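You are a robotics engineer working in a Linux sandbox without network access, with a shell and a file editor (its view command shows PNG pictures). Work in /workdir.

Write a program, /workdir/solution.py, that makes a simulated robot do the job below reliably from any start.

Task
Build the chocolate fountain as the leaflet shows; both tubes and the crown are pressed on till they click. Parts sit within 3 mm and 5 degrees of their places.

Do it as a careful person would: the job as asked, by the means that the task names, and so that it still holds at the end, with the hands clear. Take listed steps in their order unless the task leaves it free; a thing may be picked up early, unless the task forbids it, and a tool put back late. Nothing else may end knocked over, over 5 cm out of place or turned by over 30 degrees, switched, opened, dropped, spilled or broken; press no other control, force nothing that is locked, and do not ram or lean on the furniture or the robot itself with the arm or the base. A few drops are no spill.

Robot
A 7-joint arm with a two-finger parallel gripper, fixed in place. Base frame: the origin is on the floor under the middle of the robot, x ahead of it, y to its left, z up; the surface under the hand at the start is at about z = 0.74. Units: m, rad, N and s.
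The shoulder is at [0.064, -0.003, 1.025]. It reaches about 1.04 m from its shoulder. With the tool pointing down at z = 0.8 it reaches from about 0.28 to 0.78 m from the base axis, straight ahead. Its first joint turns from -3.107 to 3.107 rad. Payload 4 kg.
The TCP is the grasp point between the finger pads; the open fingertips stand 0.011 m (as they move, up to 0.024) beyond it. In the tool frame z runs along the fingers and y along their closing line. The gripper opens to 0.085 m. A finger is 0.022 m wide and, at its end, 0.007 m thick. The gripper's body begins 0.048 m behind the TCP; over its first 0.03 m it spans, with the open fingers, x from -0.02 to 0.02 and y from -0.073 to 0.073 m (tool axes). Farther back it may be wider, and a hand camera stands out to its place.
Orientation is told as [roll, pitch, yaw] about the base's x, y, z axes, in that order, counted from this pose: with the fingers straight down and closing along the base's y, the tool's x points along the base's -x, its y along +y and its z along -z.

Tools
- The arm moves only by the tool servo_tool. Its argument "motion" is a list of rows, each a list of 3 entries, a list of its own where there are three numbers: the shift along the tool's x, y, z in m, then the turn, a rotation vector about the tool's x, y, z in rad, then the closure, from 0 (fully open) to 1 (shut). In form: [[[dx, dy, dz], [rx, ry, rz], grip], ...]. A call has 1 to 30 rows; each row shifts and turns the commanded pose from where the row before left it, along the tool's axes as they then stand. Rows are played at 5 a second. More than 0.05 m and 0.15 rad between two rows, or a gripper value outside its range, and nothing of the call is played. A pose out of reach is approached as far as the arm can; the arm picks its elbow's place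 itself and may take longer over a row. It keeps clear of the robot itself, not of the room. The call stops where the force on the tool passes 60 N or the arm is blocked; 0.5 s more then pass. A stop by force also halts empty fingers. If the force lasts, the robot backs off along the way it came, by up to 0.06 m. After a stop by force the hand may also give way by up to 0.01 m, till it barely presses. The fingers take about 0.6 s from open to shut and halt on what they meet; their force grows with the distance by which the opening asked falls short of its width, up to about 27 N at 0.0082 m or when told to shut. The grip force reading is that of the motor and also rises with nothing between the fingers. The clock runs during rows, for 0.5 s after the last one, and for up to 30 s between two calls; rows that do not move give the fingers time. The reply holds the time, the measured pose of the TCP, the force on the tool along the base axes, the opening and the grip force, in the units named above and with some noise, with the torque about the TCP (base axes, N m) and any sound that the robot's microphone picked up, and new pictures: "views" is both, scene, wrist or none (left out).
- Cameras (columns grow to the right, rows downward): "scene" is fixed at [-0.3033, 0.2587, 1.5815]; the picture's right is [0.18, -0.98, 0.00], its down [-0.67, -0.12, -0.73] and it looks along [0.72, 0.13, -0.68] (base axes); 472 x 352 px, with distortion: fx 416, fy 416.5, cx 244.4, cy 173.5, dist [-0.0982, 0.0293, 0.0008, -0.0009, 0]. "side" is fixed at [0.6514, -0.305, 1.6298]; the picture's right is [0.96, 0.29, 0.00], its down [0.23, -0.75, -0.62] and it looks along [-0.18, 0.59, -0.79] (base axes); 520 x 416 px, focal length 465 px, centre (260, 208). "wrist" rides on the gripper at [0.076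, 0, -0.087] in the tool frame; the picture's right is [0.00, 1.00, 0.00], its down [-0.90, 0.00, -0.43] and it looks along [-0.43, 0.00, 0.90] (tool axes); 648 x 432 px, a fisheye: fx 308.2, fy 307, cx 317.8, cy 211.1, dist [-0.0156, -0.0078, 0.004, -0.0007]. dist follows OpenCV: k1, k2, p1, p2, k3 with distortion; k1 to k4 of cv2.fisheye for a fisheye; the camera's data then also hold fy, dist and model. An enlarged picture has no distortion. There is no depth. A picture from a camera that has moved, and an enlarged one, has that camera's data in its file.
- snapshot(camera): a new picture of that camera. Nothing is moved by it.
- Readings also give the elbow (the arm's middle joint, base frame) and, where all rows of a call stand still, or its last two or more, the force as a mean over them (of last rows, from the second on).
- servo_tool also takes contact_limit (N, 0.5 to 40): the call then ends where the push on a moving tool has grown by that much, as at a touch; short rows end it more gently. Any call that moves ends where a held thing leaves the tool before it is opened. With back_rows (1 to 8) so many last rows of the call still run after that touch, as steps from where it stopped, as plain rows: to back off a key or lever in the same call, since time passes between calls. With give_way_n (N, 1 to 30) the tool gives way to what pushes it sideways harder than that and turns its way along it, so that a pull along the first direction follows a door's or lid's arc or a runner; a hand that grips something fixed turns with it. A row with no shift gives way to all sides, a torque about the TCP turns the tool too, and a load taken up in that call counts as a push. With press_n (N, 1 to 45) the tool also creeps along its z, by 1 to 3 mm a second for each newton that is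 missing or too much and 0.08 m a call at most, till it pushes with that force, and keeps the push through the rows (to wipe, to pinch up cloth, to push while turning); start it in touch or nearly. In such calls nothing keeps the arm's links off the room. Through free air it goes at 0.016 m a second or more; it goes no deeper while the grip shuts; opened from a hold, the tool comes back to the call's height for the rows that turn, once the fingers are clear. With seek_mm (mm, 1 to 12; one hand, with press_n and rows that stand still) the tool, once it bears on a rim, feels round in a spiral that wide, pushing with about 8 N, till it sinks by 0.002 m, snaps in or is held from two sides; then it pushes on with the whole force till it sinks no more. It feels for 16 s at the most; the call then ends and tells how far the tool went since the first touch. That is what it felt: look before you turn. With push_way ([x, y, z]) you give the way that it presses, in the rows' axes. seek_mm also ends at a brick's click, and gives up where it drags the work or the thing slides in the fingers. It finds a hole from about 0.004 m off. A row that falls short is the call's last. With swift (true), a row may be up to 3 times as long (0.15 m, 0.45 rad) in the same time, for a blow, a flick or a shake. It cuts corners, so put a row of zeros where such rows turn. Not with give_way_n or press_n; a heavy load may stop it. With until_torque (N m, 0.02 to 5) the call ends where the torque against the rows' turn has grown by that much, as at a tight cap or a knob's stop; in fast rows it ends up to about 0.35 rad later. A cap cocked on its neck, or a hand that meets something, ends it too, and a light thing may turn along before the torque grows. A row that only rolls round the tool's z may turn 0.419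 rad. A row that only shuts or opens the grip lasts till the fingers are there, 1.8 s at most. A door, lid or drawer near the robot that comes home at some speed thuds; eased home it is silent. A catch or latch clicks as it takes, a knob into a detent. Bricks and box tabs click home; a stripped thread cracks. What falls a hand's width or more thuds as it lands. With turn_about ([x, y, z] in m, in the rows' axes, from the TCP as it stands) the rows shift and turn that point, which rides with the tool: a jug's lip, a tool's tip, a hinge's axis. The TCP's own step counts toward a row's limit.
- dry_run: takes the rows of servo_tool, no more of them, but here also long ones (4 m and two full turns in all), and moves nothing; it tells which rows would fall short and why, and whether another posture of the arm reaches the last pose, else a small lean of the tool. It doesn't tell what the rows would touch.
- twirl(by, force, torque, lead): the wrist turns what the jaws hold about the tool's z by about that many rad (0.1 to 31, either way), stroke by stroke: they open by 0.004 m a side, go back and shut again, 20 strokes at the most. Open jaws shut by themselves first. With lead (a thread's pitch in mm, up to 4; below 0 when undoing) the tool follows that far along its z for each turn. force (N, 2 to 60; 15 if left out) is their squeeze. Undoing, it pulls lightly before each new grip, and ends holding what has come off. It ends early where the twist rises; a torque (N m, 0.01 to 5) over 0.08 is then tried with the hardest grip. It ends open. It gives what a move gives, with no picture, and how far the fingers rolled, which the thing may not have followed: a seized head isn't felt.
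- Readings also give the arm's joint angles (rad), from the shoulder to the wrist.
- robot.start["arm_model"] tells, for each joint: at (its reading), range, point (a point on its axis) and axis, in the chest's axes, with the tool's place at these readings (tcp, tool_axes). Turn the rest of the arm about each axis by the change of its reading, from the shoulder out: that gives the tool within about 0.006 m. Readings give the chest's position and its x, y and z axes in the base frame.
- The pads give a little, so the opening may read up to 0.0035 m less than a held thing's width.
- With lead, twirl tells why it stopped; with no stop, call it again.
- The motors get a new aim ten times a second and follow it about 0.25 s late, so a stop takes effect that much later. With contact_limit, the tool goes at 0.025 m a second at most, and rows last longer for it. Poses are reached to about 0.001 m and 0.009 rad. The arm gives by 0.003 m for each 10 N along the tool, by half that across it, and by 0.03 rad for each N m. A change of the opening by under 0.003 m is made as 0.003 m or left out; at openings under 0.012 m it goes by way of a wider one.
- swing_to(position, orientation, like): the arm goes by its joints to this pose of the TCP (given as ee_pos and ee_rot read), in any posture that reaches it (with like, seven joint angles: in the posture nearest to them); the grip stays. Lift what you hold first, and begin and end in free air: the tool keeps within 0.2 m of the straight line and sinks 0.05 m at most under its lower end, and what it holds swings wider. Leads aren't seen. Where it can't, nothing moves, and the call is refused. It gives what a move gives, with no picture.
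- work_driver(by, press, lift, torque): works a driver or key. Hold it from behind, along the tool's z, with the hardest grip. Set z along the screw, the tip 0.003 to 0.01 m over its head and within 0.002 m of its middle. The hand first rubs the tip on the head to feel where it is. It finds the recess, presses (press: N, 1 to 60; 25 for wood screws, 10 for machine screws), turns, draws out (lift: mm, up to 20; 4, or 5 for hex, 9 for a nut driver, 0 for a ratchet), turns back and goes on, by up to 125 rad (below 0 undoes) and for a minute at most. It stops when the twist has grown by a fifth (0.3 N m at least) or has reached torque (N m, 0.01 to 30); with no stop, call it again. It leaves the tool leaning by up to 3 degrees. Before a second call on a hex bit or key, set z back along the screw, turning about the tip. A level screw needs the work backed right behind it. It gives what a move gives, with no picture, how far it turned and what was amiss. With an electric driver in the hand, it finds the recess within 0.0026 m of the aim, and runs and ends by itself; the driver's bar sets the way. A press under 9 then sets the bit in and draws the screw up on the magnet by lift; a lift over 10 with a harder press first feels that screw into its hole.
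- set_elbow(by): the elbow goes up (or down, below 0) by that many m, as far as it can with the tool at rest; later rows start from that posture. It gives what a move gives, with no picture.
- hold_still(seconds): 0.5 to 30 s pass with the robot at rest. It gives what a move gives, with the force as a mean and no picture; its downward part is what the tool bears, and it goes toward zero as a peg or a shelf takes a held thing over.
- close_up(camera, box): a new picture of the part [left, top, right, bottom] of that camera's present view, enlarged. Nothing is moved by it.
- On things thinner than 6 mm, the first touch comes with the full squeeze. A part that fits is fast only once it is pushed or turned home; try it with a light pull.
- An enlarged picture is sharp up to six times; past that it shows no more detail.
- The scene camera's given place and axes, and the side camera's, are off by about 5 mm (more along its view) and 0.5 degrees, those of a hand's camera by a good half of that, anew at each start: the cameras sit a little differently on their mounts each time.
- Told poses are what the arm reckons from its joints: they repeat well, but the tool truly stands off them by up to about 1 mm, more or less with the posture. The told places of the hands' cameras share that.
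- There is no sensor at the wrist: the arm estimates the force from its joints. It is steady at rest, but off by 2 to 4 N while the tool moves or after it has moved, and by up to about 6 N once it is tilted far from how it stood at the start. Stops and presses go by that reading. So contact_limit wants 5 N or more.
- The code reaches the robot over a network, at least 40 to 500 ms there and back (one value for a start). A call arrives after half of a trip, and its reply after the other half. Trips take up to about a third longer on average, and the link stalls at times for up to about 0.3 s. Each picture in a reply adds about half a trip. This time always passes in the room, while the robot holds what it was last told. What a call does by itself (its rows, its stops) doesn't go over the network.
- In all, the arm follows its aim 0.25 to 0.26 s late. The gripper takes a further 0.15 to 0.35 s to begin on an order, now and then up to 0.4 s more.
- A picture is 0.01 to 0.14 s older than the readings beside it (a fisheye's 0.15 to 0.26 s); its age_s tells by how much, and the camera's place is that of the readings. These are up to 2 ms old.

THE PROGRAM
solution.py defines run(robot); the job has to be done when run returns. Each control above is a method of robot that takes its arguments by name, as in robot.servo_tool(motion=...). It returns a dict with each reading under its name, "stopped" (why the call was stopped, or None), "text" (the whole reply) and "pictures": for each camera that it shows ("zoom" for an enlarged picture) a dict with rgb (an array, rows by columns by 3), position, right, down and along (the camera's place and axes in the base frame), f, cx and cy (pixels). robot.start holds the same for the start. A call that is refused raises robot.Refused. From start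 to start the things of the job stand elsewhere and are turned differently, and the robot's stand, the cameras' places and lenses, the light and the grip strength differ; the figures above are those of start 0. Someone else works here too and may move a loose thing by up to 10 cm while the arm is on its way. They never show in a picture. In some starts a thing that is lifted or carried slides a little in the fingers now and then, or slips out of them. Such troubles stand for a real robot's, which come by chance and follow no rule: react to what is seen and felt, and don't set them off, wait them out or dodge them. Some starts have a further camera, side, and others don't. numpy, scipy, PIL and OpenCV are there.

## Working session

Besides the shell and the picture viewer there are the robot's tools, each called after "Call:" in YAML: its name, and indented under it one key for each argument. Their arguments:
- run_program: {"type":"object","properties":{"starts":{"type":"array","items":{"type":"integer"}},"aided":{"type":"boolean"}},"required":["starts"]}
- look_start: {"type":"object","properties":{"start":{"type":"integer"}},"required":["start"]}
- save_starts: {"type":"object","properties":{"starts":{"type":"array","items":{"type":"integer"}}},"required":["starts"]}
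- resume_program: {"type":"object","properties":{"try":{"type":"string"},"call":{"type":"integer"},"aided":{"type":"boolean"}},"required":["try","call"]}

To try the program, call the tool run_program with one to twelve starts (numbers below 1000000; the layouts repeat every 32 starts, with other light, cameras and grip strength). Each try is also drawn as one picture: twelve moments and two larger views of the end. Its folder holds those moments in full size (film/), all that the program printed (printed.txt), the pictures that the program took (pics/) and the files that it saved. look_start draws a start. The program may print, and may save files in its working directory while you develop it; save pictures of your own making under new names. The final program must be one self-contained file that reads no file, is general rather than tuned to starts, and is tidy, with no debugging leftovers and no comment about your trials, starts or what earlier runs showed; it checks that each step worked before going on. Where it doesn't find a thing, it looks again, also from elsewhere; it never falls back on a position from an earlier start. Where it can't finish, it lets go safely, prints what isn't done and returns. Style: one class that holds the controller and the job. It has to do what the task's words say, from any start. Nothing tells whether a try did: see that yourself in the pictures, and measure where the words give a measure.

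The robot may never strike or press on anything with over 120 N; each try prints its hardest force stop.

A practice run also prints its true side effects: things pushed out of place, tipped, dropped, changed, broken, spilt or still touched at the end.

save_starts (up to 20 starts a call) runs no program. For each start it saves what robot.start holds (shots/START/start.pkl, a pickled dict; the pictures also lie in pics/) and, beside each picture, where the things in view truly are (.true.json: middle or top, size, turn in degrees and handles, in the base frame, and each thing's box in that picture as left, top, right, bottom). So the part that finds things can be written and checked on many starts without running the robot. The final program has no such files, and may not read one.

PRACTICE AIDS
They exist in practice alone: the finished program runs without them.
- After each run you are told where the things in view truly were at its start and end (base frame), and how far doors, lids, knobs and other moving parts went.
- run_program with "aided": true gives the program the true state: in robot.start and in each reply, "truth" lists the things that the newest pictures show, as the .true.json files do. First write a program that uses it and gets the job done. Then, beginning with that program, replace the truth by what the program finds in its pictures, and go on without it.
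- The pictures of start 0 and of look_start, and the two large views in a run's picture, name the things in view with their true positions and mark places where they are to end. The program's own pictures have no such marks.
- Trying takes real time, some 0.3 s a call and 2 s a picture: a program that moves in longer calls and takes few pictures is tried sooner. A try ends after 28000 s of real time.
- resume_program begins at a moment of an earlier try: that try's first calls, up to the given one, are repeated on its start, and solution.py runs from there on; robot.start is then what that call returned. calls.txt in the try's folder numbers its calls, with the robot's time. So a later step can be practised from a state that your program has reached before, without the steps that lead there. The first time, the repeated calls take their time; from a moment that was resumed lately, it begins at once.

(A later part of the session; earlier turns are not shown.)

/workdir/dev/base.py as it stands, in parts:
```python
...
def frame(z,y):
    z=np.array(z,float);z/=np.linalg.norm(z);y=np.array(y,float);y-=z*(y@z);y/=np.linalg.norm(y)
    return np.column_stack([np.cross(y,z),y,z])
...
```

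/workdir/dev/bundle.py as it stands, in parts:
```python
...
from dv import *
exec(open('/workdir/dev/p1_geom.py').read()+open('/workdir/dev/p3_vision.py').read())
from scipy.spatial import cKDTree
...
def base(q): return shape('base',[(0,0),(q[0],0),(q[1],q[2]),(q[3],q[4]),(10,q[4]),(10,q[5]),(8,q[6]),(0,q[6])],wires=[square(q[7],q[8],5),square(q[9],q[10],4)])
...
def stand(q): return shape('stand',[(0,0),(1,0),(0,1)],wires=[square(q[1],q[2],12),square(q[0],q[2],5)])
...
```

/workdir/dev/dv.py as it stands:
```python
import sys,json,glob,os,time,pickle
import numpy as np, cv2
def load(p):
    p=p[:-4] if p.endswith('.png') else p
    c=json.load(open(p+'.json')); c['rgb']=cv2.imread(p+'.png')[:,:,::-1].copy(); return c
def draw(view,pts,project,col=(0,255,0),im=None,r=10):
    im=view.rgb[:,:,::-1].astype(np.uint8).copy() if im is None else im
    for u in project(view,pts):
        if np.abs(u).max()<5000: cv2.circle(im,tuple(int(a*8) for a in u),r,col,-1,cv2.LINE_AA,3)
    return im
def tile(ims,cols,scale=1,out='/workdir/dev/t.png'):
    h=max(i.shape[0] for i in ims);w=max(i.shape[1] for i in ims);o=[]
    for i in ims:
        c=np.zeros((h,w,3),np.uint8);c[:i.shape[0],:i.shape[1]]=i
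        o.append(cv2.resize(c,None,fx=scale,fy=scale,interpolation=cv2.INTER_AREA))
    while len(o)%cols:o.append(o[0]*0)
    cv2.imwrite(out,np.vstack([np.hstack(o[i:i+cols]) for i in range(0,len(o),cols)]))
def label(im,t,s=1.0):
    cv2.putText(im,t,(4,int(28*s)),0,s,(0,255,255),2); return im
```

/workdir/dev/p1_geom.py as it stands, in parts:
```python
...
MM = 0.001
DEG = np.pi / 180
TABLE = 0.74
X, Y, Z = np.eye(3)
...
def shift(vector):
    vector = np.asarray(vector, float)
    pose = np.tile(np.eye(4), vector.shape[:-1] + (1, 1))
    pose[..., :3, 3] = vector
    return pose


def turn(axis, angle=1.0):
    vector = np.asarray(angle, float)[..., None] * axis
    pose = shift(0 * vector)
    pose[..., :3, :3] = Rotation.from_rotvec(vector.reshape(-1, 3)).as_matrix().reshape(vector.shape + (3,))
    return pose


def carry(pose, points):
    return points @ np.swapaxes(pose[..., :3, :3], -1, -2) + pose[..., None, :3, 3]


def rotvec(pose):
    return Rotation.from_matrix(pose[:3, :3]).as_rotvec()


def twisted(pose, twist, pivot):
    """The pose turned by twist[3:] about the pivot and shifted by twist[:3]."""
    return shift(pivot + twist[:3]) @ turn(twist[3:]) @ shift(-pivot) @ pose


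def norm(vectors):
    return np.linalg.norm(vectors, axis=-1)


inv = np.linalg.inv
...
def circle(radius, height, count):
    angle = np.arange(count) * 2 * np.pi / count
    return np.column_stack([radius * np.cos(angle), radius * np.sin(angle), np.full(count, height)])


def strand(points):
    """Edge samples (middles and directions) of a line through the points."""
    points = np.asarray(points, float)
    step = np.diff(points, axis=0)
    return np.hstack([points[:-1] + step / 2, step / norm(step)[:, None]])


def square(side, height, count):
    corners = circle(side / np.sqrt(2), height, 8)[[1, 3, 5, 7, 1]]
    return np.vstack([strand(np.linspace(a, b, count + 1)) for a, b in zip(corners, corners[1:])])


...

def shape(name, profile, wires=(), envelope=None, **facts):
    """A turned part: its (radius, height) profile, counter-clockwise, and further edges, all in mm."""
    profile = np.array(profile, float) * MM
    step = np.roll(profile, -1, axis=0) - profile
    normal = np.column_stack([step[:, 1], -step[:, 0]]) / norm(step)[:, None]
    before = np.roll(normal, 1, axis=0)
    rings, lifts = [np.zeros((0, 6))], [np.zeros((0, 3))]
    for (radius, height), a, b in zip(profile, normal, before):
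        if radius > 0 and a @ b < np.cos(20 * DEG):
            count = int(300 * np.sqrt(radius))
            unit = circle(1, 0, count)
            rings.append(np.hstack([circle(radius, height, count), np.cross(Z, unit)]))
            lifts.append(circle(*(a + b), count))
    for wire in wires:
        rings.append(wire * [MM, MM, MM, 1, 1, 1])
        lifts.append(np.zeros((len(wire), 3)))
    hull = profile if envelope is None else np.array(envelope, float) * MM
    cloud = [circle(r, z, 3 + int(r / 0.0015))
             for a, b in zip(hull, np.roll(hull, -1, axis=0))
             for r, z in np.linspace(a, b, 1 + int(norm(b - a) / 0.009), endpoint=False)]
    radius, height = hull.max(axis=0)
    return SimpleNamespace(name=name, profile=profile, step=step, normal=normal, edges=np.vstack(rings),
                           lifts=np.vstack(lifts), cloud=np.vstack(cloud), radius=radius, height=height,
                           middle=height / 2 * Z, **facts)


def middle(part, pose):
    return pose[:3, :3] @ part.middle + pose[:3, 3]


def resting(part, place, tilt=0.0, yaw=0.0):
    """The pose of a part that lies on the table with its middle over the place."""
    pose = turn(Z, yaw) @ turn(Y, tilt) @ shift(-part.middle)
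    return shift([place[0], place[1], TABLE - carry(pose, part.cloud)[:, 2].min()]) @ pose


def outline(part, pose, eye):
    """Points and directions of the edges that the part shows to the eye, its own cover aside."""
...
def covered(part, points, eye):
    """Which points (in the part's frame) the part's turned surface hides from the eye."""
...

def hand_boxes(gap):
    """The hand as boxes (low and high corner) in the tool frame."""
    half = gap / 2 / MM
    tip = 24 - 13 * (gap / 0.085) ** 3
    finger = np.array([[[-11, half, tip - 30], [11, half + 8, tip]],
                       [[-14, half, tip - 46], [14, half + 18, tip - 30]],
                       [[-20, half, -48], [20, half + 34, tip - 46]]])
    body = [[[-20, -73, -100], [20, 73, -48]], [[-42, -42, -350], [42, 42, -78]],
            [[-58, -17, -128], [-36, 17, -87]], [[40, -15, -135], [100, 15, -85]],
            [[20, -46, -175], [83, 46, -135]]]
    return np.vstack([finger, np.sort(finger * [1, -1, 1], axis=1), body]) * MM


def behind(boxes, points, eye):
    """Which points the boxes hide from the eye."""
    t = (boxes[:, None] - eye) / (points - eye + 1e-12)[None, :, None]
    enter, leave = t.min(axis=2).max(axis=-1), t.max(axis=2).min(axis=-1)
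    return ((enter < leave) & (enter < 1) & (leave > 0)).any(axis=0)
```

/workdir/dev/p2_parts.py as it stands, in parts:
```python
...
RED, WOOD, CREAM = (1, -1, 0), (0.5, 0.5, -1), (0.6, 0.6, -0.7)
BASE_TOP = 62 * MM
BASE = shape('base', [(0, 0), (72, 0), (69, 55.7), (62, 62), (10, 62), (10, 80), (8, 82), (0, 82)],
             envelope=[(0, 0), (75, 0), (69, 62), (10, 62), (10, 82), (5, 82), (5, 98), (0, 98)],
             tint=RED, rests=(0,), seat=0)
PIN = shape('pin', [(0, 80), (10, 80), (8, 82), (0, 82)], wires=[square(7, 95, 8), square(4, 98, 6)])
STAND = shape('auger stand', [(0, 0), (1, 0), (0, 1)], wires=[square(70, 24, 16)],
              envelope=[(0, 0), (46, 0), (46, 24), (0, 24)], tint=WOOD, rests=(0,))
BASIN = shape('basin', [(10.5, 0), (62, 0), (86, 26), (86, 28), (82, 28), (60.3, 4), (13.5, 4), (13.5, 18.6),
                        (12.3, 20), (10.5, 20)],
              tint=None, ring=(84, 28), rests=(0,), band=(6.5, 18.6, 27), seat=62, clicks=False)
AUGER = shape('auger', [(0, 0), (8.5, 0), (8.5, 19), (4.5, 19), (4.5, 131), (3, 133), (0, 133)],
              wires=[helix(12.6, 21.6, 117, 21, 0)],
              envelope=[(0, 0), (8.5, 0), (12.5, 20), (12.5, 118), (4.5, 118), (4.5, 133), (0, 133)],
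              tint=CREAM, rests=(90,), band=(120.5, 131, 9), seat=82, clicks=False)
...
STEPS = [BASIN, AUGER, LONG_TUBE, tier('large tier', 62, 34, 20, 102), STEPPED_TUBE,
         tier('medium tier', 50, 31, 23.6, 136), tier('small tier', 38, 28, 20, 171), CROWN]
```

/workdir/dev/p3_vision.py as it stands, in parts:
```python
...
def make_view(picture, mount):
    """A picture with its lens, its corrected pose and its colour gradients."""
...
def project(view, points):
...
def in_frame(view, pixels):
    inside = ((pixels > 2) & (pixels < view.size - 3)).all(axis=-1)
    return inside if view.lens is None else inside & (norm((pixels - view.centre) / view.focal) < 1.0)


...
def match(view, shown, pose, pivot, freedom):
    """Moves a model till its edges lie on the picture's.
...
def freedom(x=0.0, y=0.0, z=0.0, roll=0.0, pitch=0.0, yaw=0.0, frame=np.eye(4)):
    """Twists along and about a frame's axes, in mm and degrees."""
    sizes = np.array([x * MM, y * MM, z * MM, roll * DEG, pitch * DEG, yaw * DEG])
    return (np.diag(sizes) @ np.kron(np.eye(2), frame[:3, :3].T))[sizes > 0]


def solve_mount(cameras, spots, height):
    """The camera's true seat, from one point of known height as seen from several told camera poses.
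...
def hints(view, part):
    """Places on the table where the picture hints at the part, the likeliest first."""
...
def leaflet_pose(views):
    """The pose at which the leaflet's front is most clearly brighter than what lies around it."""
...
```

```bash
cd /workdir; python - <<'E'
s=open('dev/p1_geom.py').read()
a=s.index('def shape(');b=s.index('def middle(')
s=s[:a]+'''def turned_cloud(profile):
    """Points all over the surface of a turned profile."""
    profile = np.array(profile, float)
    return np.vstack([circle(radius, height, 3 + int(radius / 1.4))
                      for a, b in zip(profile, np.roll(profile, -1, axis=0))
                      for radius, height in np.linspace(a, b, 1 + int(norm(b - a) / 9), endpoint=False)])


def sheet(corner, side, other_side, spacing):
    """Points all over a parallelogram."""
    along, across = (np.linspace(0 * X, way, 2 + int(norm(way) / spacing)) for way in np.array([side, other_side]))
    return (corner + along[:, None] + across).reshape(-1, 3)


def shape(name, profile=(), wires=(), cloud=None, **facts):
    """A thing, from its turned (radius, height) profile, counter-clockwise, and its other edges, all in mm."""
    cloud = (turned_cloud(profile) if cloud is None else cloud) * MM
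    profile = np.reshape(profile, (-1, 2)) * MM
    step = np.roll(profile, -1, axis=0) - profile
    normal = np.column_stack([step[:, 1], -step[:, 0]]) / norm(step)[:, None]
    edges = [wire * [MM, MM, MM, 1, 1, 1] for wire in wires]
    lifts = [np.zeros((len(wire), 3)) for wire in wires]
    for (radius, height), after, before in zip(profile, normal, np.roll(normal, 1, axis=0)):
        if radius > 0 and after @ before < np.cos(20 * DEG):
            count = int(300 * np.sqrt(radius))
            edges.append(np.hstack([circle(radius, height, count), np.cross(Z, circle(1, 0, count))]))
            lifts.append(circle(*(after + before), count))
    return SimpleNamespace(name=name, profile=profile, step=step, normal=normal, edges=np.vstack(edges),
                           lifts=np.vstack(lifts), cloud=cloud, radius=norm(cloud[:, :2]).max(),
                           height=cloud[:, 2].max(), **facts)


'''+s[b:]
s=s.replace("return pose[:3, :3] @ part.middle + pose[:3, 3]","return pose[:3, 3] + pose[:3, 2] * part.height / 2").replace("shift(-part.middle)","shift(-part.height / 2 * Z)")
s=s.replace('''    finger = np.array([[[-11, half, tip - 30], [11, half + 8, tip]],
                       [[-14, half, tip - 46], [14, half + 18, tip - 30]],
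                       [[-20, half, -48], [20, half + 34, tip - 46]]])
    body = [[[-20, -73, -100], [20, 73, -48]], [[-42, -42, -350], [42, 42, -78]],''','''    finger = np.array([[[-11, half, tip - 22], [11, half + 8, tip]],
                       [[-14, half, tip - 46], [14, half + 22, tip - 22]],
                       [[-20, min(half, 10 + half / 6), -48], [20, half + 40, tip - 46]]])
    body = [[[-20, -73, -100], [20, 73, -46]], [[-42, -42, -350], [42, 42, -78]],''')
open('dev/p1_geom.py','w').write(s)
s=open('dev/p2_parts.py').read()
s=s.replace("envelope=[(0, 0), (75, 0), (69, 62), (10, 62), (10, 82), (5, 82), (5, 98), (0, 98)],","cloud=turned_cloud([(0, 0), (75, 0), (69, 62), (10, 62), (10, 82), (5, 82), (5, 98), (0, 98)]),")
s=s.replace("envelope=[(0, 0), (8.5, 0), (12.5, 20), (12.5, 118), (4.5, 118), (4.5, 133), (0, 133)],","cloud=turned_cloud([(0, 0), (8.5, 0), (12.5, 20), (12.5, 118), (4.5, 118), (4.5, 133), (0, 133)]),")
a=s.index("STAND = ");b=s.index("BASIN = ")
s=s[:a]+'''STAND = shape('auger stand', wires=[square(70, 24, 16)], tint=WOOD, rests=(0,),
              cloud=np.vstack([sheet((-35, -35, height), 70 * X, 70 * Y, 9) for height in (0, 12, 24)]))
LEAFLET = shape('leaflet', wires=[strand(np.linspace((-96.5, -210, 0), (-96.5, 210, 0), 40))]
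                + [strand(np.linspace((-96.5, y, 0), (0, y, 265), 25)) for y in (-210, 210)],
                cloud=np.vstack([sheet((x, -210, 0), 420 * Y, (-x, 0, 265), 15) for x in (-96.5, 96.5)]))
PEDESTAL = turned_cloud([(0, -100), (120, -100), (120, 0), (0, 0)])[::5] * MM
'''+s[b:]
s=s.replace("PEDESTAL = turned_cloud([(0, -100), (120, -100), (120, 0), (0, 0)])[::5] * MM\n","PEDESTAL = turned_cloud([(110, -250), (110, -110), (60, -110), (60, 70), (0, 70)])[::4] * MM\n")
open('dev/p2_parts.py','w').write(s)
E
cat > dev/p4_job.py <<'E'


# ---------------------------------------------------------------- grips

def grip_pose(part, lean):
    """The tool's pose in the part's frame, leaning from the part's axis, with the pads on the part's band."""
    low, high, _ = np.array(part.band) * MM
    sin, cos = np.sin(lean), np.cos(lean)
    across = -0.008 * sin if high - low < 0.015 else 0.0
    room = (high - low) / 2 - (0.011 - abs(across)) * abs(sin)
    along = max(0.015, fingertip(part.band[2] * MM) - room / max(cos, 0.01))
    return shift((low + high) / 2 * Z) @ turn(Y, -lean) @ turn(X, np.pi) @ shift([-across, 0, -along])


def seat_pose(part, base):
    return base @ shift(part.seat * MM * Z)


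def upright(pose):
    return pose[2, 2] > 0.9


class FountainBuilder:
    """Finds the parts, then takes them one by one and seats them on the base."""

    def __init__(self, robot):
        self.robot = robot
        self.read(robot.start)
        model = robot.start['arm_model']
        points = np.array(model['point'] + [model['tcp']]) @ robot.start['chest axes'] + robot.start['chest position']
        self.shoulder = np.r_[points[0, :2], points[1, 2]]
        self.links = norm(np.diff(points[[1, 3, 5, 7]], axis=0))
        self.limits = np.array(model['range'])
        self.lens = make_view(robot.start['pictures']['wrist'], np.eye(4))
        self.camera = inv(self.tool) @ self.lens.pose
        self.mount = np.eye(4)
        self.closure = 0.0
        self.heading = self.bearing(self.tool[:3, 3])
        self.things = {part.name: part for part in (BASE, STAND, LEAFLET, *STEPS)}
        self.places = {}
        self.vacated = []
        self.built = []
        self.held = None
        self.grip = None

    # ------------------------------------------------------------ moving

    def read(self, reply):
        self.reply = reply
        self.tool = (shift(reply['ee_pos']) @ turn(Rotation.from_euler('xyz', reply['ee_rot']).as_rotvec())
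                     @ turn(Y, np.pi))
        self.joints = np.array(reply['joint angles'])
        self.gap = reply['finger_gap']
        return reply

    def act(self, control, **arguments):
        """Runs one control and notices if the held part has left the fingers."""
        reply = self.read(control(**arguments))
        if self.held and self.gap < self.held.band[2] * MM * 0.5:
            part, self.held = self.held, None
            raise RuntimeError(f'the {part.name} slipped out of the fingers')
        return reply

    def pause(self, seconds=0.5):
        return self.act(self.robot.hold_still, seconds=seconds)

    def set_gap(self, gap):
        self.closure = float(np.clip(1 - gap / 0.085, 0, 1))
        self.act(self.robot.servo_tool, motion=[[[0, 0, 0], [0, 0, 0], self.closure]] * 4)

    def glide(self, target, step=0.015, **options):
        """Moves the tool straight to the target; tells whether it got there without a stop."""
        way = inv(self.tool) @ target
        count = int(max(norm(way[:3, 3]) / step, norm(rotvec(way)) / 0.08)) + 1
        twist = rotvec(way) / count
        rows = [[(way[:3, 3] @ turn(twist, index)[:3, :3] / count).tolist(), twist.tolist(), self.closure]
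                for index in range(count)]
        return not any(self.act(self.robot.servo_tool, motion=rows[first:first + 30], **options)['stopped']
                       for first in range(0, count, 30))

    def settle_at(self, target):
        """Takes out what is left of the way to a target close by."""
        for _ in range(3):
            way = inv(self.tool) @ target
            if norm(way[:3, 3]) < 0.5 * MM and norm(rotvec(way)) < 0.006:
                return
            self.glide(target, step=0.004)

    def bearing(self, point):
        return np.arctan2(point[1] - self.shoulder[1], point[0] - self.shoulder[0])

    def forward(self, joints):
        """Tool poses for joint angles."""
        pose = shift(self.shoulder)
        for index, axis in enumerate((Z, Y, -Z, Y, -Z, Y, -Z)):
            pose = pose @ turn(axis, joints[..., index])
            if index % 2:
                pose = pose @ shift(self.links[index // 2] * Z)
        return pose @ turn(Z, np.pi)

    def inverse(self, tools):
        """Joint angles, elbow up, for tool poses."""
        upper, lower, hand = self.links
        wrist = tools[..., :3, 3] - hand * tools[..., :3, 2] - self.shoulder
        elbow = np.arccos(np.clip((norm(wrist) ** 2 - upper ** 2 - lower ** 2) / (2 * upper * lower), -1, 1))
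        swing = np.arctan2(wrist[..., 1], wrist[..., 0])
        lift = (np.arctan2(norm(wrist[..., :2]), wrist[..., 2])
                - np.arctan2(lower * np.sin(elbow), upper + lower * np.cos(elbow)))
        rest = turn(Y, -lift - elbow) @ turn(Z, -swing) @ tools
        return np.stack([swing, lift, 0 * lift, elbow, -np.arctan2(rest[..., 1, 2], rest[..., 0, 2]),
                         np.arccos(np.clip(rest[..., 2, 2], -1, 1)), np.arctan2(rest[..., 2, 1], rest[..., 2, 0])], -1)

    def strain(self, paths):
        """How awkward each path of tool poses is for the arm; infinite where it cannot follow."""
        joints = self.inverse(paths)
        slack = np.minimum(joints - self.limits[:, 0], self.limits[:, 1] - joints)
        slack[..., 3] = np.minimum(slack[..., 3], joints[..., 3] - 0.25)
        slack[..., 5] = np.minimum(slack[..., 5], joints[..., 5] - 0.1)
        slack = slack.min(axis=(-1, -2))
        jump = np.abs(np.diff(joints, axis=-2, prepend=joints[..., :1, :])).max(axis=(-1, -2))
        cost = 4 * np.maximum(0.4 - slack, 0) + 0.1 * np.abs(joints[..., [4, 6]]).max(axis=-2).sum(axis=-1) + 0.5 * jump
        return np.where((slack > 0.08) & (jump < 1.0), cost, np.inf)

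    def obstacles(self, without=()):
        clouds = [carry(pose, self.things[name].cloud) for name, pose in self.places.items() if name not in without]
        return np.vstack([PEDESTAL + self.shoulder, *clouds])

    def room(self, tool, gap, points, load=None):
        """The distance from each box of the hand, and from a load (part, grip), to the table and the points."""
        boxes = hand_boxes(gap)
        near = carry(inv(tool), points[norm(points - tool[:3, 3] + 0.1 * tool[:3, 2]) < 0.3])
        outside = np.maximum(np.maximum(boxes[:, :1] - near, near - boxes[:, 1:]), 0)
        room = np.minimum(np.sqrt((outside ** 2).sum(axis=-1).min(axis=1, initial=1)),
                          (boxes * tool[2, :3]).min(axis=1).sum(axis=1) + tool[2, 3] - TABLE)
        if load:
            part, grip = load
            near = carry(inv(grip), near)
            outside = [norm(near[:, :2]) - part.radius, np.abs(near[:, 2] - part.height / 2) - part.height / 2]
            room = np.r_[room, min(np.hypot(*np.maximum(outside, 0)).min(initial=1),
                                   carry(tool @ grip, part.cloud)[:, 2].min() - TABLE)]
        return room

    def crowding(self, path, gap, points):
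        """How close the hand comes to things along a path; infinite where it would touch."""
        room = np.ones(len(HAND_MARGINS))
        for tool in path:
            room = np.minimum(room, self.room(tool, gap, points) - HAND_MARGINS)
            if room.min() < 0:
                return np.inf
        return 0.5 * ((1 - np.minimum(room / 0.015, 1)) ** 2).sum()

    def easiest(self, paths, gap, points):
        """The cost and index of the best of several paths."""
        strain = self.strain(paths)
        best = np.inf, None
        for index in np.argsort(strain):
            if strain[index] >= best[0]:
                break
            best = min(best, (strain[index] + self.crowding(paths[index], gap, points), index), key=lambda b: b[0])
        return best

    def travel(self, target):
        """Swings through free air to the target, raising the arm over what is in the way."""
        points = self.obstacles()
        load = (self.held, self.grip) if self.held else None
        start, goal = self.joints, self.inverse(target)
        margins = [0.7 * self.room(self.forward(end), self.gap, points, load).min() for end in (start, goal)]
        raised = np.eye(7)[1]
        for first, second in sorted(np.ndindex(7, 7), key=lambda pair: max(pair) + sum(pair)):
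            corners = [start, start - 0.12 * first * raised, goal - 0.12 * second * raised, goal]
            tools = self.forward(np.vstack([np.linspace(a, b, 2 + int(np.abs(b - a).max() / 0.05))
                                            for a, b in zip(corners, corners[1:])]))
            needed = np.min([margin + 0.25 * norm(tools[:, :3, 3] - end[:3, 3])
                             for margin, end in zip(margins, tools[[0, -1]])], axis=0, initial=0.035)
            if all(self.room(tool, self.gap, points, load).min() >= need for tool, need in zip(tools, needed)):
                break
        else:
            raise RuntimeError('there is no free way for the arm')
        stops = [a + (b - a) * share for a, b in zip(corners, corners[1:])
                 for share in np.linspace(0, 1, 1 + int(np.ceil((np.abs(b - a) / SWING).max())))[1:]]
        for joints in stops[:-1]:
            self.swing(self.forward(joints), joints)
        self.swing(target, goal)
        self.pause()

    def swing(self, target, joints):
        angles = Rotation.from_matrix((target @ turn(Y, np.pi))[:3, :3]).as_euler('xyz')
        reply = self.act(self.robot.swing_to, position=target[:3, 3].tolist(), orientation=angles.tolist(),
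                         like=joints.tolist())
        if reply['stopped']:
            raise RuntimeError(f"the arm was stopped on its way ({reply['stopped']})")

    # ------------------------------------------------------------ seeing

    def view_from(self, tool):
        return SimpleNamespace(**{**vars(self.lens), 'pose': tool @ self.camera @ self.mount})

    def snapshot(self):
        return make_view(self.act(self.robot.snapshot, camera='wrist')['pictures']['wrist'], self.mount)

    def zoom(self, points):
        """An enlarged picture of the points."""
        view = self.view_from(self.tool)
        pixels = project(view, points)
        low, high = pixels.min(axis=0), pixels.max(axis=0)
        half = np.clip((high - low).max() / 2, 54, 200)
        centre = np.clip((low + high) / 2, half, view.size - half)
        box = np.rint([*(centre - half), *(centre + half)]).astype(int).tolist()
        return make_view(self.act(self.robot.close_up, camera='wrist', box=box)['pictures']['zoom'], self.mount)

    def zoom_on(self, part, pose, margin=0.015):
        cloud = carry(pose, part.cloud)
        return self.zoom(np.vstack([cloud + margin * way for way in (X, -X, Y, -Y)]))

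    def visible(self, view, tool, part, pose):
        """The part's edges that are in the picture and hidden neither by the hand nor by other things."""
        eye = view.pose[:3, 3]
        points, directions = outline(part, pose, eye)
        keep = in_frame(view, project(view, points)) & ~behind(hand_boxes(self.gap), carry(inv(tool), points),
                                                               carry(inv(tool), eye[None])[0])
        others = [(other, self.places[other.name]) for other in (BASE, *self.built)
                  if other.name in self.places and upright(pose) and part is not self.held
                  and norm(self.places[other.name][:2, 3] - pose[:2, 3]) < 0.02]
        for other, place in others + ([(self.held, tool @ self.grip)] if self.held else []):
            if other is not part:
                keep &= ~covered(other, carry(inv(place), points + 0.002 * (eye - points) / norm(eye - points)[:, None]),
                                 carry(inv(place), eye[None])[0])
        return points[keep], directions[keep]

    def fit(self, view, part, pose, play, pivot=None):
        return match(view, lambda moved: self.visible(view, self.tool, part, moved), pose,
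                     middle(part, pose) if pivot is None else pivot, play)

    def fit_on_table(self, view, part, pose, reach=5.0):
        """Fits a part that rests on the table near the pose."""
        lying = abs(pose[2, 2]) < 0.9
        play = freedom(reach, reach, 1.5, yaw=8 if lying or part in (STAND, AUGER) else 0)
        if part is AUGER and lying:
            play = np.vstack([play, freedom(yaw=25, frame=pose)])
        return self.fit(view, part, pose, play)

    def identify(self, view, place, tint):
        """The loose part of this colour that fits best at the place, with its fit."""
        fits = []
        for part in (BASE, STAND, *STEPS):
            if part.tint == tint and part not in self.built:
                for tilt in np.array(part.rests) * DEG:
                    yaws = range(0, 360, 20) if np.sin(tilt) > 0.5 else range(0, 90, 15) if part is STAND else [0]
                    spins = range(0, 360, 90) if part is AUGER else [0]
                    fits += [(part, self.fit_on_table(view, part, resting(part, place, tilt, yaw * DEG)
                                                      @ turn(Z, spin * DEG), 7.0))
                             for yaw in yaws for spin in spins]
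        return max(fits, key=lambda entry: entry[1].score * min(entry[1].count / 100, 1))

    def missing(self):
        wanted = [BASE, STAND, *STEPS] if AUGER not in self.built else [BASE, *STEPS]
        return [part for part in wanted if part.name not in self.places and part is not self.held]

    def taken(self, view, place):
        """Whether the place, as seen in the view, lies on a thing that is known."""
        spot = project(view, place)
        for name, pose in self.places.items():
            hull = cv2.convexHull(np.float32(project(view, carry(pose, self.things[name].cloud))))
            if cv2.pointPolygonTest(hull, spot.tolist(), False) > 0:
                return True
        return False

    def search(self, view):
        """Looks closely at whatever hints at a missing part in the present view."""
        tried = []
        for wanted in self.missing():
            if wanted is AUGER and not self.auger_is_loose:
                continue
            for place in hints(view, wanted)[:8]:
                if wanted.name in self.places:
                    break
                if self.taken(view, place) or not 0.22 < norm(place[:2]) < 1.1 or any(
                        tint == wanted.tint and norm(place[:2] - other[:2]) < 0.015 for tint, other in tried):
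                    continue
                if wanted.tint is None and self.identify(view, place, None)[1].score < 0.28:
                    continue
                tried.append((wanted.tint, place))
                close = self.zoom(place + circle(max(wanted.radius, 0.065) + 0.02, 0, 12))
                part, found = self.identify(close, place, wanted.tint)
                if found.score > FOUND:
                    self.note(part, found.pose)

    def note(self, part, pose):
        """Records where a part is; the fountain moves with its base, and the auger with its stand."""
        if part is BASE:
            pose = shift([*pose[:2, 3], TABLE]) @ turn(Z, self.pin_yaw)
            self.places.update({other.name: seat_pose(other, pose) for other in self.built})
        if part is STAND and not self.auger_is_loose:
            self.places[AUGER.name] = pose @ shift(0.008 * Z)
        self.places[part.name] = pose

    def forget(self, part):
        gone = [part] + (self.built if part is BASE else [AUGER] if part is STAND and not self.auger_is_loose else [])
        for thing in gone:
            self.places.pop(thing.name, None)

    def overlook(self, place, height=0.42):
        """Takes the camera to look straight down on a place, or as near to that as the arm gets."""
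        bearing, distance = self.bearing(place), norm(place[:2] - self.shoulder[:2])
        poses = np.array([turn(Z, bearing) @ shift([np.clip(distance, 0.38, 0.72) - back, 0, TABLE + height + up])
                          @ turn(Y, -26 * DEG) @ turn(X, np.pi) @ shift(-self.camera[:3, 3])
                          for back, up in ((0, 0), (0, 0.06), (0.08, 0.06), (0.16, 0.12))])
        points = self.obstacles()
        for pose in shift([*self.shoulder[:2], 0]) @ poses:
            if np.isfinite(self.strain(pose[None])) and self.room(pose, self.gap, points).min() > 0.04:
                return self.travel(pose)
        raise RuntimeError('there is no room to look from')

    def around(self, angle, distance):
        return self.shoulder + distance * np.array([np.cos(self.heading + angle), np.sin(self.heading + angle), 0])

    def survey(self):
        """Looks over the table, from more and more places, till no part is missing."""
        for angle, distance in LOOKOUTS:
            if not self.missing():
                return
            self.overlook(self.around(angle * DEG, distance), 0.5)
            self.search(self.snapshot())

    def first_survey(self):
        """Finds the leaflet, which the arm has to keep clear of, and all parts."""
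        self.glide(shift(max(TABLE + 0.36 - self.tool[2, 3], 0) * Z) @ self.tool, step=0.03)
        self.set_gap(0)
        views = []
        for angle, distance in LOOKOUTS[:3]:
            self.overlook(self.around(angle * DEG, distance), 0.5)
            views.append(self.snapshot())
            self.places[LEAFLET.name] = leaflet_pose(views)
            self.search(views[-1])
            if len(views) == 1 and BASE.name in self.places:
                self.heading = self.bearing(self.places[BASE.name][:3, 3])
        self.survey()
E
python - <<'E'
s=open('/workdir/dev/p1_geom.py').read()
s=s.replace('''def hand_boxes(gap):
    """The hand as boxes (low and high corner) in the tool frame."""
    half = gap / 2 / MM
    tip = 24 - 13 * (gap / 0.085) ** 3
''','''def fingertip(gap):
    """How far the fingertips stand beyond the TCP."""
    return 0.024 - 0.013 * (gap / 0.085) ** 3.3


def hand_boxes(gap):
    """The hand as boxes (low and high corner) in the tool frame: three for each finger, then the body."""
    half, tip = gap / 2 / MM, fingertip(gap) / MM
''')
open('/workdir/dev/p1_geom.py','w').write(s)
E
```

```text
(no output)
```

```bash
cd /workdir; python - <<'E'
s=open('dev/p4_job.py').read()
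s=s.replace('''def grip_pose(part, lean):''','''HAND_MARGINS = np.array([1, 2, 3, 1, 2, 3, 3, 8, 8, 8, 8]) * MM
SWING = np.array([0.8, 0.6, 1.0, 0.9, 1.2, 0.9, 2.2])  # the most that each joint turns in one swing
LOOKOUTS = [(0, 0.52), (35, 0.52), (-35, 0.52), (0, 0.38), (-35, 0.72), (0, 0.72), (35, 0.72), (70, 0.52),
            (35, 0.38), (-35, 0.38), (-70, 0.52)]  # bearing in degrees from the base's, and distance
FOUND = 0.3  # the share of its edges that a part has to show in an enlarged picture
STANDOFF = 0.09


def grip_pose(part, lean):''')
s=s.replace("        self.grip = None\n","        self.grip = None\n        self.pin_yaw = 0.0\n        self.auger_is_loose = False\n")
s+='''
    def calibrate(self):
        """Works out how the camera really sits on the hand by looking at the base with the wrist turned."""
        top = self.places[BASE.name][:3, 3] + BASE_TOP * Z
        looks = [(0.2, -1.5), (0.1, -2.0), (0.1, 0.0), (0.1, 2.0), (0.2, 1.5)]
        paths = np.array([[shift(top) @ turn(Z, self.bearing(top)) @ turn(Y, -lean) @ turn(X, np.pi)
                           @ shift(-distance * Z) @ turn(Z, spin) for distance, spin in looks]
                          for lean in np.arange(0, 40, 8) * DEG])
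        cameras, spots = [], []
        for tool in paths[np.argmax(np.isfinite(self.strain(paths[:, :, None]).sum(axis=1)))]:
            self.travel(tool)
            view = self.zoom_on(BASE, self.places[BASE.name])
            found = self.fit(view, BASE, self.places[BASE.name], freedom(7, 7, 5))
            if found.score < FOUND:
                self.forget(BASE)
                raise RuntimeError('the base is no longer where it was')
            cameras.append(view.pose @ inv(self.mount))
            spots.append(carry(cameras[-1] @ inv(view.pose) @ found.pose, BASE_TOP * Z[None])[0])
        mount, top, miss = solve_mount(cameras, spots, TABLE + BASE_TOP)
        if miss > 1.5 * MM:
            raise RuntimeError('the looks at the base do not agree')
        self.mount = mount
        self.note(BASE, shift(top))

    def find_pin(self):
        """Measures how the square pin is turned."""
        yaws = []
        for height, aside in ((0.27, 0.0), (0.28, 0.04), (0.28, -0.04), (0.33, 0.0)):
            self.overlook(self.places[BASE.name][:3, 3] + aside * Y, height)
            self.check_fountain()
            base = self.places[BASE.name]
            view = self.zoom(carry(base, PIN.cloud))
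            found = max((self.fit(view, PIN, base @ turn(Z, yaw * DEG), freedom(1, 1, 1, yaw=8))
                         for yaw in range(0, 90, 10)), key=lambda fit: fit.score)
            yaw = np.exp(4j * np.arctan2(found.pose[1, 0], found.pose[0, 0]))
            agreeing = [other for other in yaws if abs(np.angle(yaw / other)) < 4 * 3 * DEG]
            if agreeing:
                self.pin_yaw = np.angle(yaw + agreeing[0]) / 4
                return self.note(BASE, base)
            yaws.append(yaw)
        raise RuntimeError('the turn of the pin cannot be made out')

    def landmark(self):
        """The part by which the fountain's place is measured."""
        return BASIN if BASIN in self.built else BASE

    def check_fountain(self):
        """Measures the fountain's place anew from where the camera is."""
        part = self.landmark()
        pose = self.places[part.name]
        found = self.fit(self.zoom_on(part, pose), part, pose, freedom(4, 4, 1))
        if found.score < FOUND:
            self.forget(BASE)
            raise RuntimeError('the fountain is no longer where it was')
        self.note(BASE, found.pose)

    def measure(self, part):
        """Measures a loose part's pose anew from where the camera is."""
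        in_stand = part is AUGER and not self.auger_is_loose
        thing = STAND if in_stand else part
        pose = self.places[part.name]
        view = self.zoom(np.vstack([carry(self.places[one.name], one.cloud) + 0.015 * way
                                    for one in (part, thing) for way in (X, -X, Y, -Y)]))
        found = self.fit_on_table(view, thing, self.places[thing.name])
        if found.score < FOUND:
            self.forget(thing)
            raise RuntimeError(f'the {thing.name} is no longer where it was')
        self.note(thing, found.pose)
        if in_stand:
            pose = self.places[AUGER.name]
            found = max((self.fit(view, AUGER, pose @ turn(Z, spin * DEG), freedom(1, 1, 1, 0.7, 0.7))
                         for spin in range(0, 360, 90)), key=lambda fit: fit.score)
            self.note(AUGER, found.pose)
        return self.places[part.name]

    def locate(self, part):
        """Makes sure that the part, and the things around it, are where they are thought to be."""
        self.survey()
        for needed in (BASE, part):
            if needed.name not in self.places:
                raise RuntimeError(f'the {needed.name} is nowhere to be seen')
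        self.overlook(middle(part, self.places[part.name]))
        view = self.snapshot()
        for name, pose in list(self.places.items()):
            thing = self.things[name]
            if thing in (BASE, LEAFLET, AUGER, *self.built) or norm(pose[:2, 3] - view.pose[:2, 3]) > 0.3:
                continue
            found = self.fit_on_table(view, thing, pose)
            if found.count > 50 and found.score < FOUND:
                found = self.fit_on_table(self.zoom_on(thing, pose), thing, pose)
                if found.score < FOUND:
                    self.forget(thing)
        self.search(view)
        self.survey()
        if part.name not in self.places:
            raise RuntimeError(f'the {part.name} is nowhere to be seen')

    def check_grip(self):
        """Measures how the held part sits in the fingers."""
        part, pose = self.held, self.tool @ self.grip
        view = self.zoom_on(part, pose, 0.01)
        pose = self.tool @ self.grip
        pivot = carry(pose, np.mean(part.band[:2]) * MM * Z[None])[0]
        play = freedom(3, 0.5, 3, 0.5, 3, 0.5, frame=self.tool)
        found = max((self.fit(view, part, twisted(pose, np.r_[np.zeros(3), pitch * DEG * self.tool[:3, 1]], pivot),
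                              play, pivot) for pitch in (0, -8, 8, -16, 16)), key=lambda fit: fit.score)
        if found.score < FOUND:
            raise RuntimeError(f'the {part.name} cannot be made out in the fingers')
        self.grip = inv(self.tool) @ found.pose

    # ------------------------------------------------------------ planning

    def clear_height(self):
        """The height at which a part's foot passes over the fountain."""
        return TABLE + max(part.seat * MM + part.height for part in (BASE, *self.built)) + 0.04

    def plan_put(self, part, grip, goal):
        """The cost of putting the part at the goal with this grip, and the best tool pose for it."""
        spins = np.arange(0, 360, 90 if part is AUGER else 10) * DEG
        tools = goal @ turn(Z, spins) @ inv(grip)
        above = shift((self.clear_height() - goal[2, 3]) * Z) if goal[2, 3] > TABLE + 0.05 else shift(0.06 * Z)
        paths = np.stack([above @ tools, shift(0.04 * Z) @ tools, tools,
                          tools @ shift(-STANDOFF / 2 * Z), tools @ shift(-STANDOFF * Z)], axis=1)
        cost, index = self.easiest(paths, open_gap(part), self.obstacles([part.name]))
        return cost, None if index is None else tools[index]

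    def plan_take(self, part, pose, goal):
        """The best grip (the part's pose in the tool frame) for moving the part from its pose to the goal."""
        level = np.arctan2(pose[2, 1], pose[2, 0]) if abs(pose[2, 2]) < 0.9 else 0.0
        options = [(lean, turn(Z, level + spin) @ grip_pose(part, lean))
                   for lean in np.arange(-175, 180, 5) * DEG for spin in np.arange(0, 360, 10) * DEG]
        options = [(lean, hold) for lean, hold in options
                   if abs((pose @ hold)[2, 1]) < 0.05 and (pose @ hold)[2, 2] < -0.4]
        tools = pose @ np.array([hold for _, hold in options])
        paths = np.stack([tools @ shift(-STANDOFF * Z), tools @ shift(-STANDOFF / 2 * Z), tools,
                          shift(0.06 * Z) @ tools], axis=1)
        strain = self.strain(paths) + [1.5 * abs(lean) + 0.1 * (lean < 0) for lean, _ in options]
        strain += 1.2 * np.arccos(np.clip(-tools[:, 2, 2], -1, 1)) * (not upright(pose))
        points = np.vstack([self.obstacles([part.name]), carry(pose, part.cloud)])
        best, grip, putting = np.inf, None, {}
        for index in np.argsort(strain):
            if strain[index] + min(putting.values(), default=0) >= best + 0.5 or np.isinf(strain[index]):
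                break
            lean, hold = options[index]
            key = index if part is AUGER else lean
            if np.isfinite(putting.get(key, 0)):
                cost = strain[index] + self.crowding(paths[index], open_gap(part), points)
                if cost < best and key not in putting:
                    putting[key] = self.plan_put(part, inv(hold), goal)[0]
                if cost + putting.get(key, 0) < best:
                    best, grip = cost + putting[key], inv(hold)
        return grip

    # ------------------------------------------------------------ handling

    def take(self, part, grip):
        """Grips the part and lifts it."""
        self.travel(self.places[part.name] @ inv(grip) @ shift(-STANDOFF * Z))
        self.set_gap(open_gap(part))
        for back in (0.04, 0.0):
            before = self.places[part.name]
            pose = self.measure(part)
            if part is AUGER and not self.auger_is_loose:
                grip = grip @ turn(Z, np.round(rotvec(inv(before) @ pose)[2] / (90 * DEG)) * 90 * DEG)
            tool = pose @ inv(grip) @ shift(-back * Z)
            if not self.glide(tool, step=0.005, contact_limit=8):
                raise RuntimeError(f'the hand met something on its way to the {part.name}')
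            self.settle_at(tool)
        self.set_gap(0)
        if abs(self.gap - part.band[2] * MM) > 0.004:
            raise RuntimeError(f'the fingers did not close on the {part.name}')
        self.held, self.grip = part, inv(self.tool) @ pose
        self.vacated.append(self.places.pop(part.name))
        self.auger_is_loose |= part is AUGER
        self.glide(shift(0.06 * Z) @ self.tool, step=0.01)

    def height_over(self, goal):
        return (self.tool @ self.grip)[2, 3] - goal[2, 3]

    def line_up(self, goal, height):
        """The tool pose that holds the part upright at this height over the goal, turned as little as need be."""
        now = inv(goal) @ self.tool @ self.grip
        spin = np.arctan2(now[1, 0] - now[0, 1], now[0, 0] + now[1, 1])
        if self.held is AUGER:
            spin = np.round(spin / (90 * DEG)) * 90 * DEG
        return shift(height * Z) @ goal @ turn(Z, spin) @ inv(self.grip)

    def look_past_load(self, hover):
        """Measures the fountain's place from the pose nearest to the hover pose where the load does not hide it."""
        part = self.landmark()
        offsets = sorted(0.04 * (np.array(list(np.ndindex(13, 13, 3))) - [6, 6, 0]), key=norm)
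        points = self.obstacles()
        for tool in shift(offsets) @ hover:
            if np.isfinite(self.strain(tool[None])):
                edges = self.visible(self.view_from(tool), tool, part, self.places[part.name])[0]
                wide = norm(edges[:, :2] - self.places[part.name][:2, 3]) > 0.055
                if wide.sum() > 90 and self.room(tool, self.gap, points, (self.held, self.grip)).min() > 0.03:
                    self.travel(tool)
                    return self.check_fountain()
        raise RuntimeError('the fountain cannot be seen past the load')

    def seat(self, part):
        """Brings the held part over the fountain and lowers it onto its seat."""
        self.check_grip()
        goal = seat_pose(part, self.places[BASE.name])
        tool = self.plan_put(part, self.grip, goal)[1]
        if tool is None:
            raise RuntimeError(f'the {part.name} cannot be seated with this grip')
        hover = self.clear_height() - goal[2, 3]
        self.look_past_load(shift(hover * Z) @ tool)
        tool = shift((seat_pose(part, self.places[BASE.name]) - goal)[:3, 3]) @ tool
        goal = seat_pose(part, self.places[BASE.name])
        if norm(self.tool[:3, 3] - tool[:3, 3] - hover * Z) > 0.015:
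            self.travel(shift(hover * Z) @ tool)
        for height in (hover - 0.03, min(0.048, hover - 0.03)):
            if self.height_over(goal) > height + 0.01:
                self.check_grip()
                self.settle_at(self.line_up(goal, self.height_over(goal)))
                if not self.glide(self.line_up(goal, height), step=0.005, contact_limit=7):
                    raise RuntimeError(f'the {part.name} caught on the fountain')
        self.check_grip()
        self.settle_at(self.line_up(goal, self.height_over(goal)))
        self.glide(self.line_up(goal, -0.008), step=0.003, contact_limit=7)
        if self.height_over(goal) > 0.005:
            raise RuntimeError(f'the {part.name} caught on the fountain')
        if part.clicks:
            self.press_home(part)
        self.let_go(goal)

    def press_home(self, part):
        """Pushes the held part down till it clicks."""
        for _ in range(14):
            self.glide(shift(-0.002 * Z) @ self.tool, step=0.001)
            if 'snap' in str(self.reply.get('heard')) or self.reply['ft_force'][2] > 40:
                break

    def let_go(self, pose):
        """Eases off, opens the fingers and draws the hand back from the part, which is now at the pose."""
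        part = self.held
        for _ in range(4):
            push = self.reply['ft_force'][2]
            if push < 5:
                break
            self.glide(shift((push - 2) / 2500 * Z) @ self.tool, step=0.003)
        self.held = None
        self.set_gap(open_gap(part))
        self.places[part.name] = pose
        self.glide(self.tool @ shift(-STANDOFF * Z), step=0.01)

    def check_seated(self, part):
        goal = self.places[part.name]
        view = self.zoom_on(part, goal)
        found = self.fit(view, part, goal, freedom(1.5, 1.5, 4, 2, 2))
        self.built.append(part)

    def add(self, part):
        if part is AUGER:
            self.find_pin()
        self.locate(part)
        grip = self.plan_take(part, self.places[part.name], seat_pose(part, self.places[BASE.name]))
        if grip is None:
            raise RuntimeError(f'the {part.name} cannot be reached')
        self.take(part, grip)
        self.seat(part)
        self.check_seated(part)

    def build(self):
        self.first_survey()
        self.calibrate()
        for part in STEPS:
            self.add(part)
        self.overlook(self.places[BASE.name][:3, 3], 0.5)


def run(robot):
    FountainBuilder(robot).build()
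'''
s=s.replace('''def seat_pose(''','''def open_gap(part):
    return (part.band[2] + 16) * MM


def seat_pose(''')
open('dev/p4_job.py','w').write(s)
E
cat > dev/make.py <<'E'
import sys
s=''.join(open('/workdir/dev/'+f).read() for f in('p1_geom.py','p2_parts.py','p3_vision.py','p4_job.py'))
open('/workdir/dev/sol.py','w').write(s)
if len(sys.argv)>1:
    for f in sys.argv[1:]:
        if f!='final': s+='\n'+open('/workdir/dev/'+f).read()
    open('/workdir/solution.py','w').write(s)
E
cat > dev/pl1.py <<'E'
import sys; sys.path.insert(0,'/workdir/dev')
from dv import *
from sol import *
np.set_printoptions(suppress=True,linewidth=200)
N={'base':'fountain base','basin':'steel basin','auger':'white auger','crown':'steel crown','leaflet':'fountain leaflet'}
def truth(k):
    T={t['name']:t for f in glob.glob(f'/workdir/shots/{k}/pics/*.true.json') for t in json.load(open(f))['things']}
    try: T.update(json.load(open('/workdir/runs/010_start%d/log.json'%(96+k)))['truth'])
    except Exception: pass
    T.setdefault('auger stand',T['white auger']);return T
def world(k,flip=0):
    b=FountainBuilder(SimpleNamespace(start=pickle.load(open(f'/workdir/shots/{k}/start.pkl','rb'))));T=truth(k)
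    b.pin_yaw=T['fountain base']['yaw']*DEG
    for n,p in b.things.items():
        t=T.get(N.get(n,n))
        if t is None or p is AUGER: continue
        if p is LEAFLET: b.places[n]=shift([*t['centre'][:2],TABLE])@turn(Z,(t['yaw']+90)*DEG)
        else: b.note(p,resting(p,t['centre'],p.rests[0]*DEG if t['tilt']>45 else 0,(t['yaw']+180*flip*(t['tilt']>45))*DEG))
    return b
def lean(grip): 
    h=inv(grip);return np.degrees(np.arctan2(h[2,0],-h[2,2]))
if __name__=='__main__':
  for k in range(int(sys.argv[1]),int(sys.argv[2])):
   for flip in (0,1):
    b=world(k,flip);o=[]
    for part in STEPS:
        if flip==0 or 'tube' in part.name:
            t0=time.time();goal=seat_pose(part,b.places['base']);g=b.plan_take(part,b.places[part.name],goal)
            if g is None:o.append('%s NONE(%.1fs)'%(part.name[:4],time.time()-t0))
            else:
                c,tool=b.plan_put(part,g,goal);o.append('%s %3.0f c%.1f %.1fs'%(part.name[:4],lean(g),c,time.time()-t0))
        b.built.append(part);b.note(BASE,b.places['base']);b.auger_is_loose|=part is AUGER
    print(k,' | '.join(o))
E
python dev/make.py; time python dev/pl1.py 0 6
```

```text
0 basi  -0 c0.4 2.3s | auge  -0 c0.1 0.6s | long NONE(0.2s) | larg NONE(0.2s) | step -80 c0.4 0.4s | medi NONE(0.2s) | smal  -0 c0.4 2.8s | crow  -0 c0.1 1.6s
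0 long NONE(0.2s) | step -75 c0.3 0.8s
1 basi  -0 c0.4 2.3s | auge  -0 c0.1 0.8s | long -85 c0.5 0.3s | larg NONE(0.2s) | step  75 c0.5 0.7s | medi NONE(0.2s) | smal   5 c0.3 1.3s | crow  -0 c0.1 1.3s
1 long NONE(0.2s) | step -75 c0.4 0.8s
2 basi  -0 c0.4 2.2s | auge  15 c0.1 0.4s | long  80 c0.6 0.5s | larg NONE(0.2s) | step  90 c0.6 0.3s | medi NONE(0.2s) | smal   5 c0.3 1.9s | crow   5 c0.1 0.9s
2 long -80 c0.5 1.0s | step NONE(0.2s)
3 basi  -0 c0.4 2.1s | auge NONE(0.1s) | long -80 c0.4 0.9s | larg NONE(0.1s) | step  75 c0.5 0.7s | medi NONE(0.2s) | smal NONE(0.1s) | crow NONE(0.1s)
3 long  80 c0.6 0.5s | step  75 c0.5 0.9s
4 basi  -0 c0.4 2.2s | auge  -0 c0.1 0.7s | long NONE(0.2s) | larg NONE(0.2s) | step -90 c0.5 0.3s | medi NONE(0.2s) | smal   0 c0.4 2.2s | crow   0 c0.1 1.3s
4 long -85 c0.5 0.4s | step  75 c0.6 0.2s
5 basi   0 c0.4 2.3s | auge   0 c0.1 0.7s | long  70 c0.6 0.7s | larg NONE(0.2s) | step  70 c0.5 0.6s | medi NONE(0.2s) | smal  -0 c0.4 2.3s | crow   0 c0.1 1.1s
5 long NONE(0.3s) | step -85 c0.4 0.7s
real	0m48.518s
user	0m48.372s
sys	0m0.089s
```

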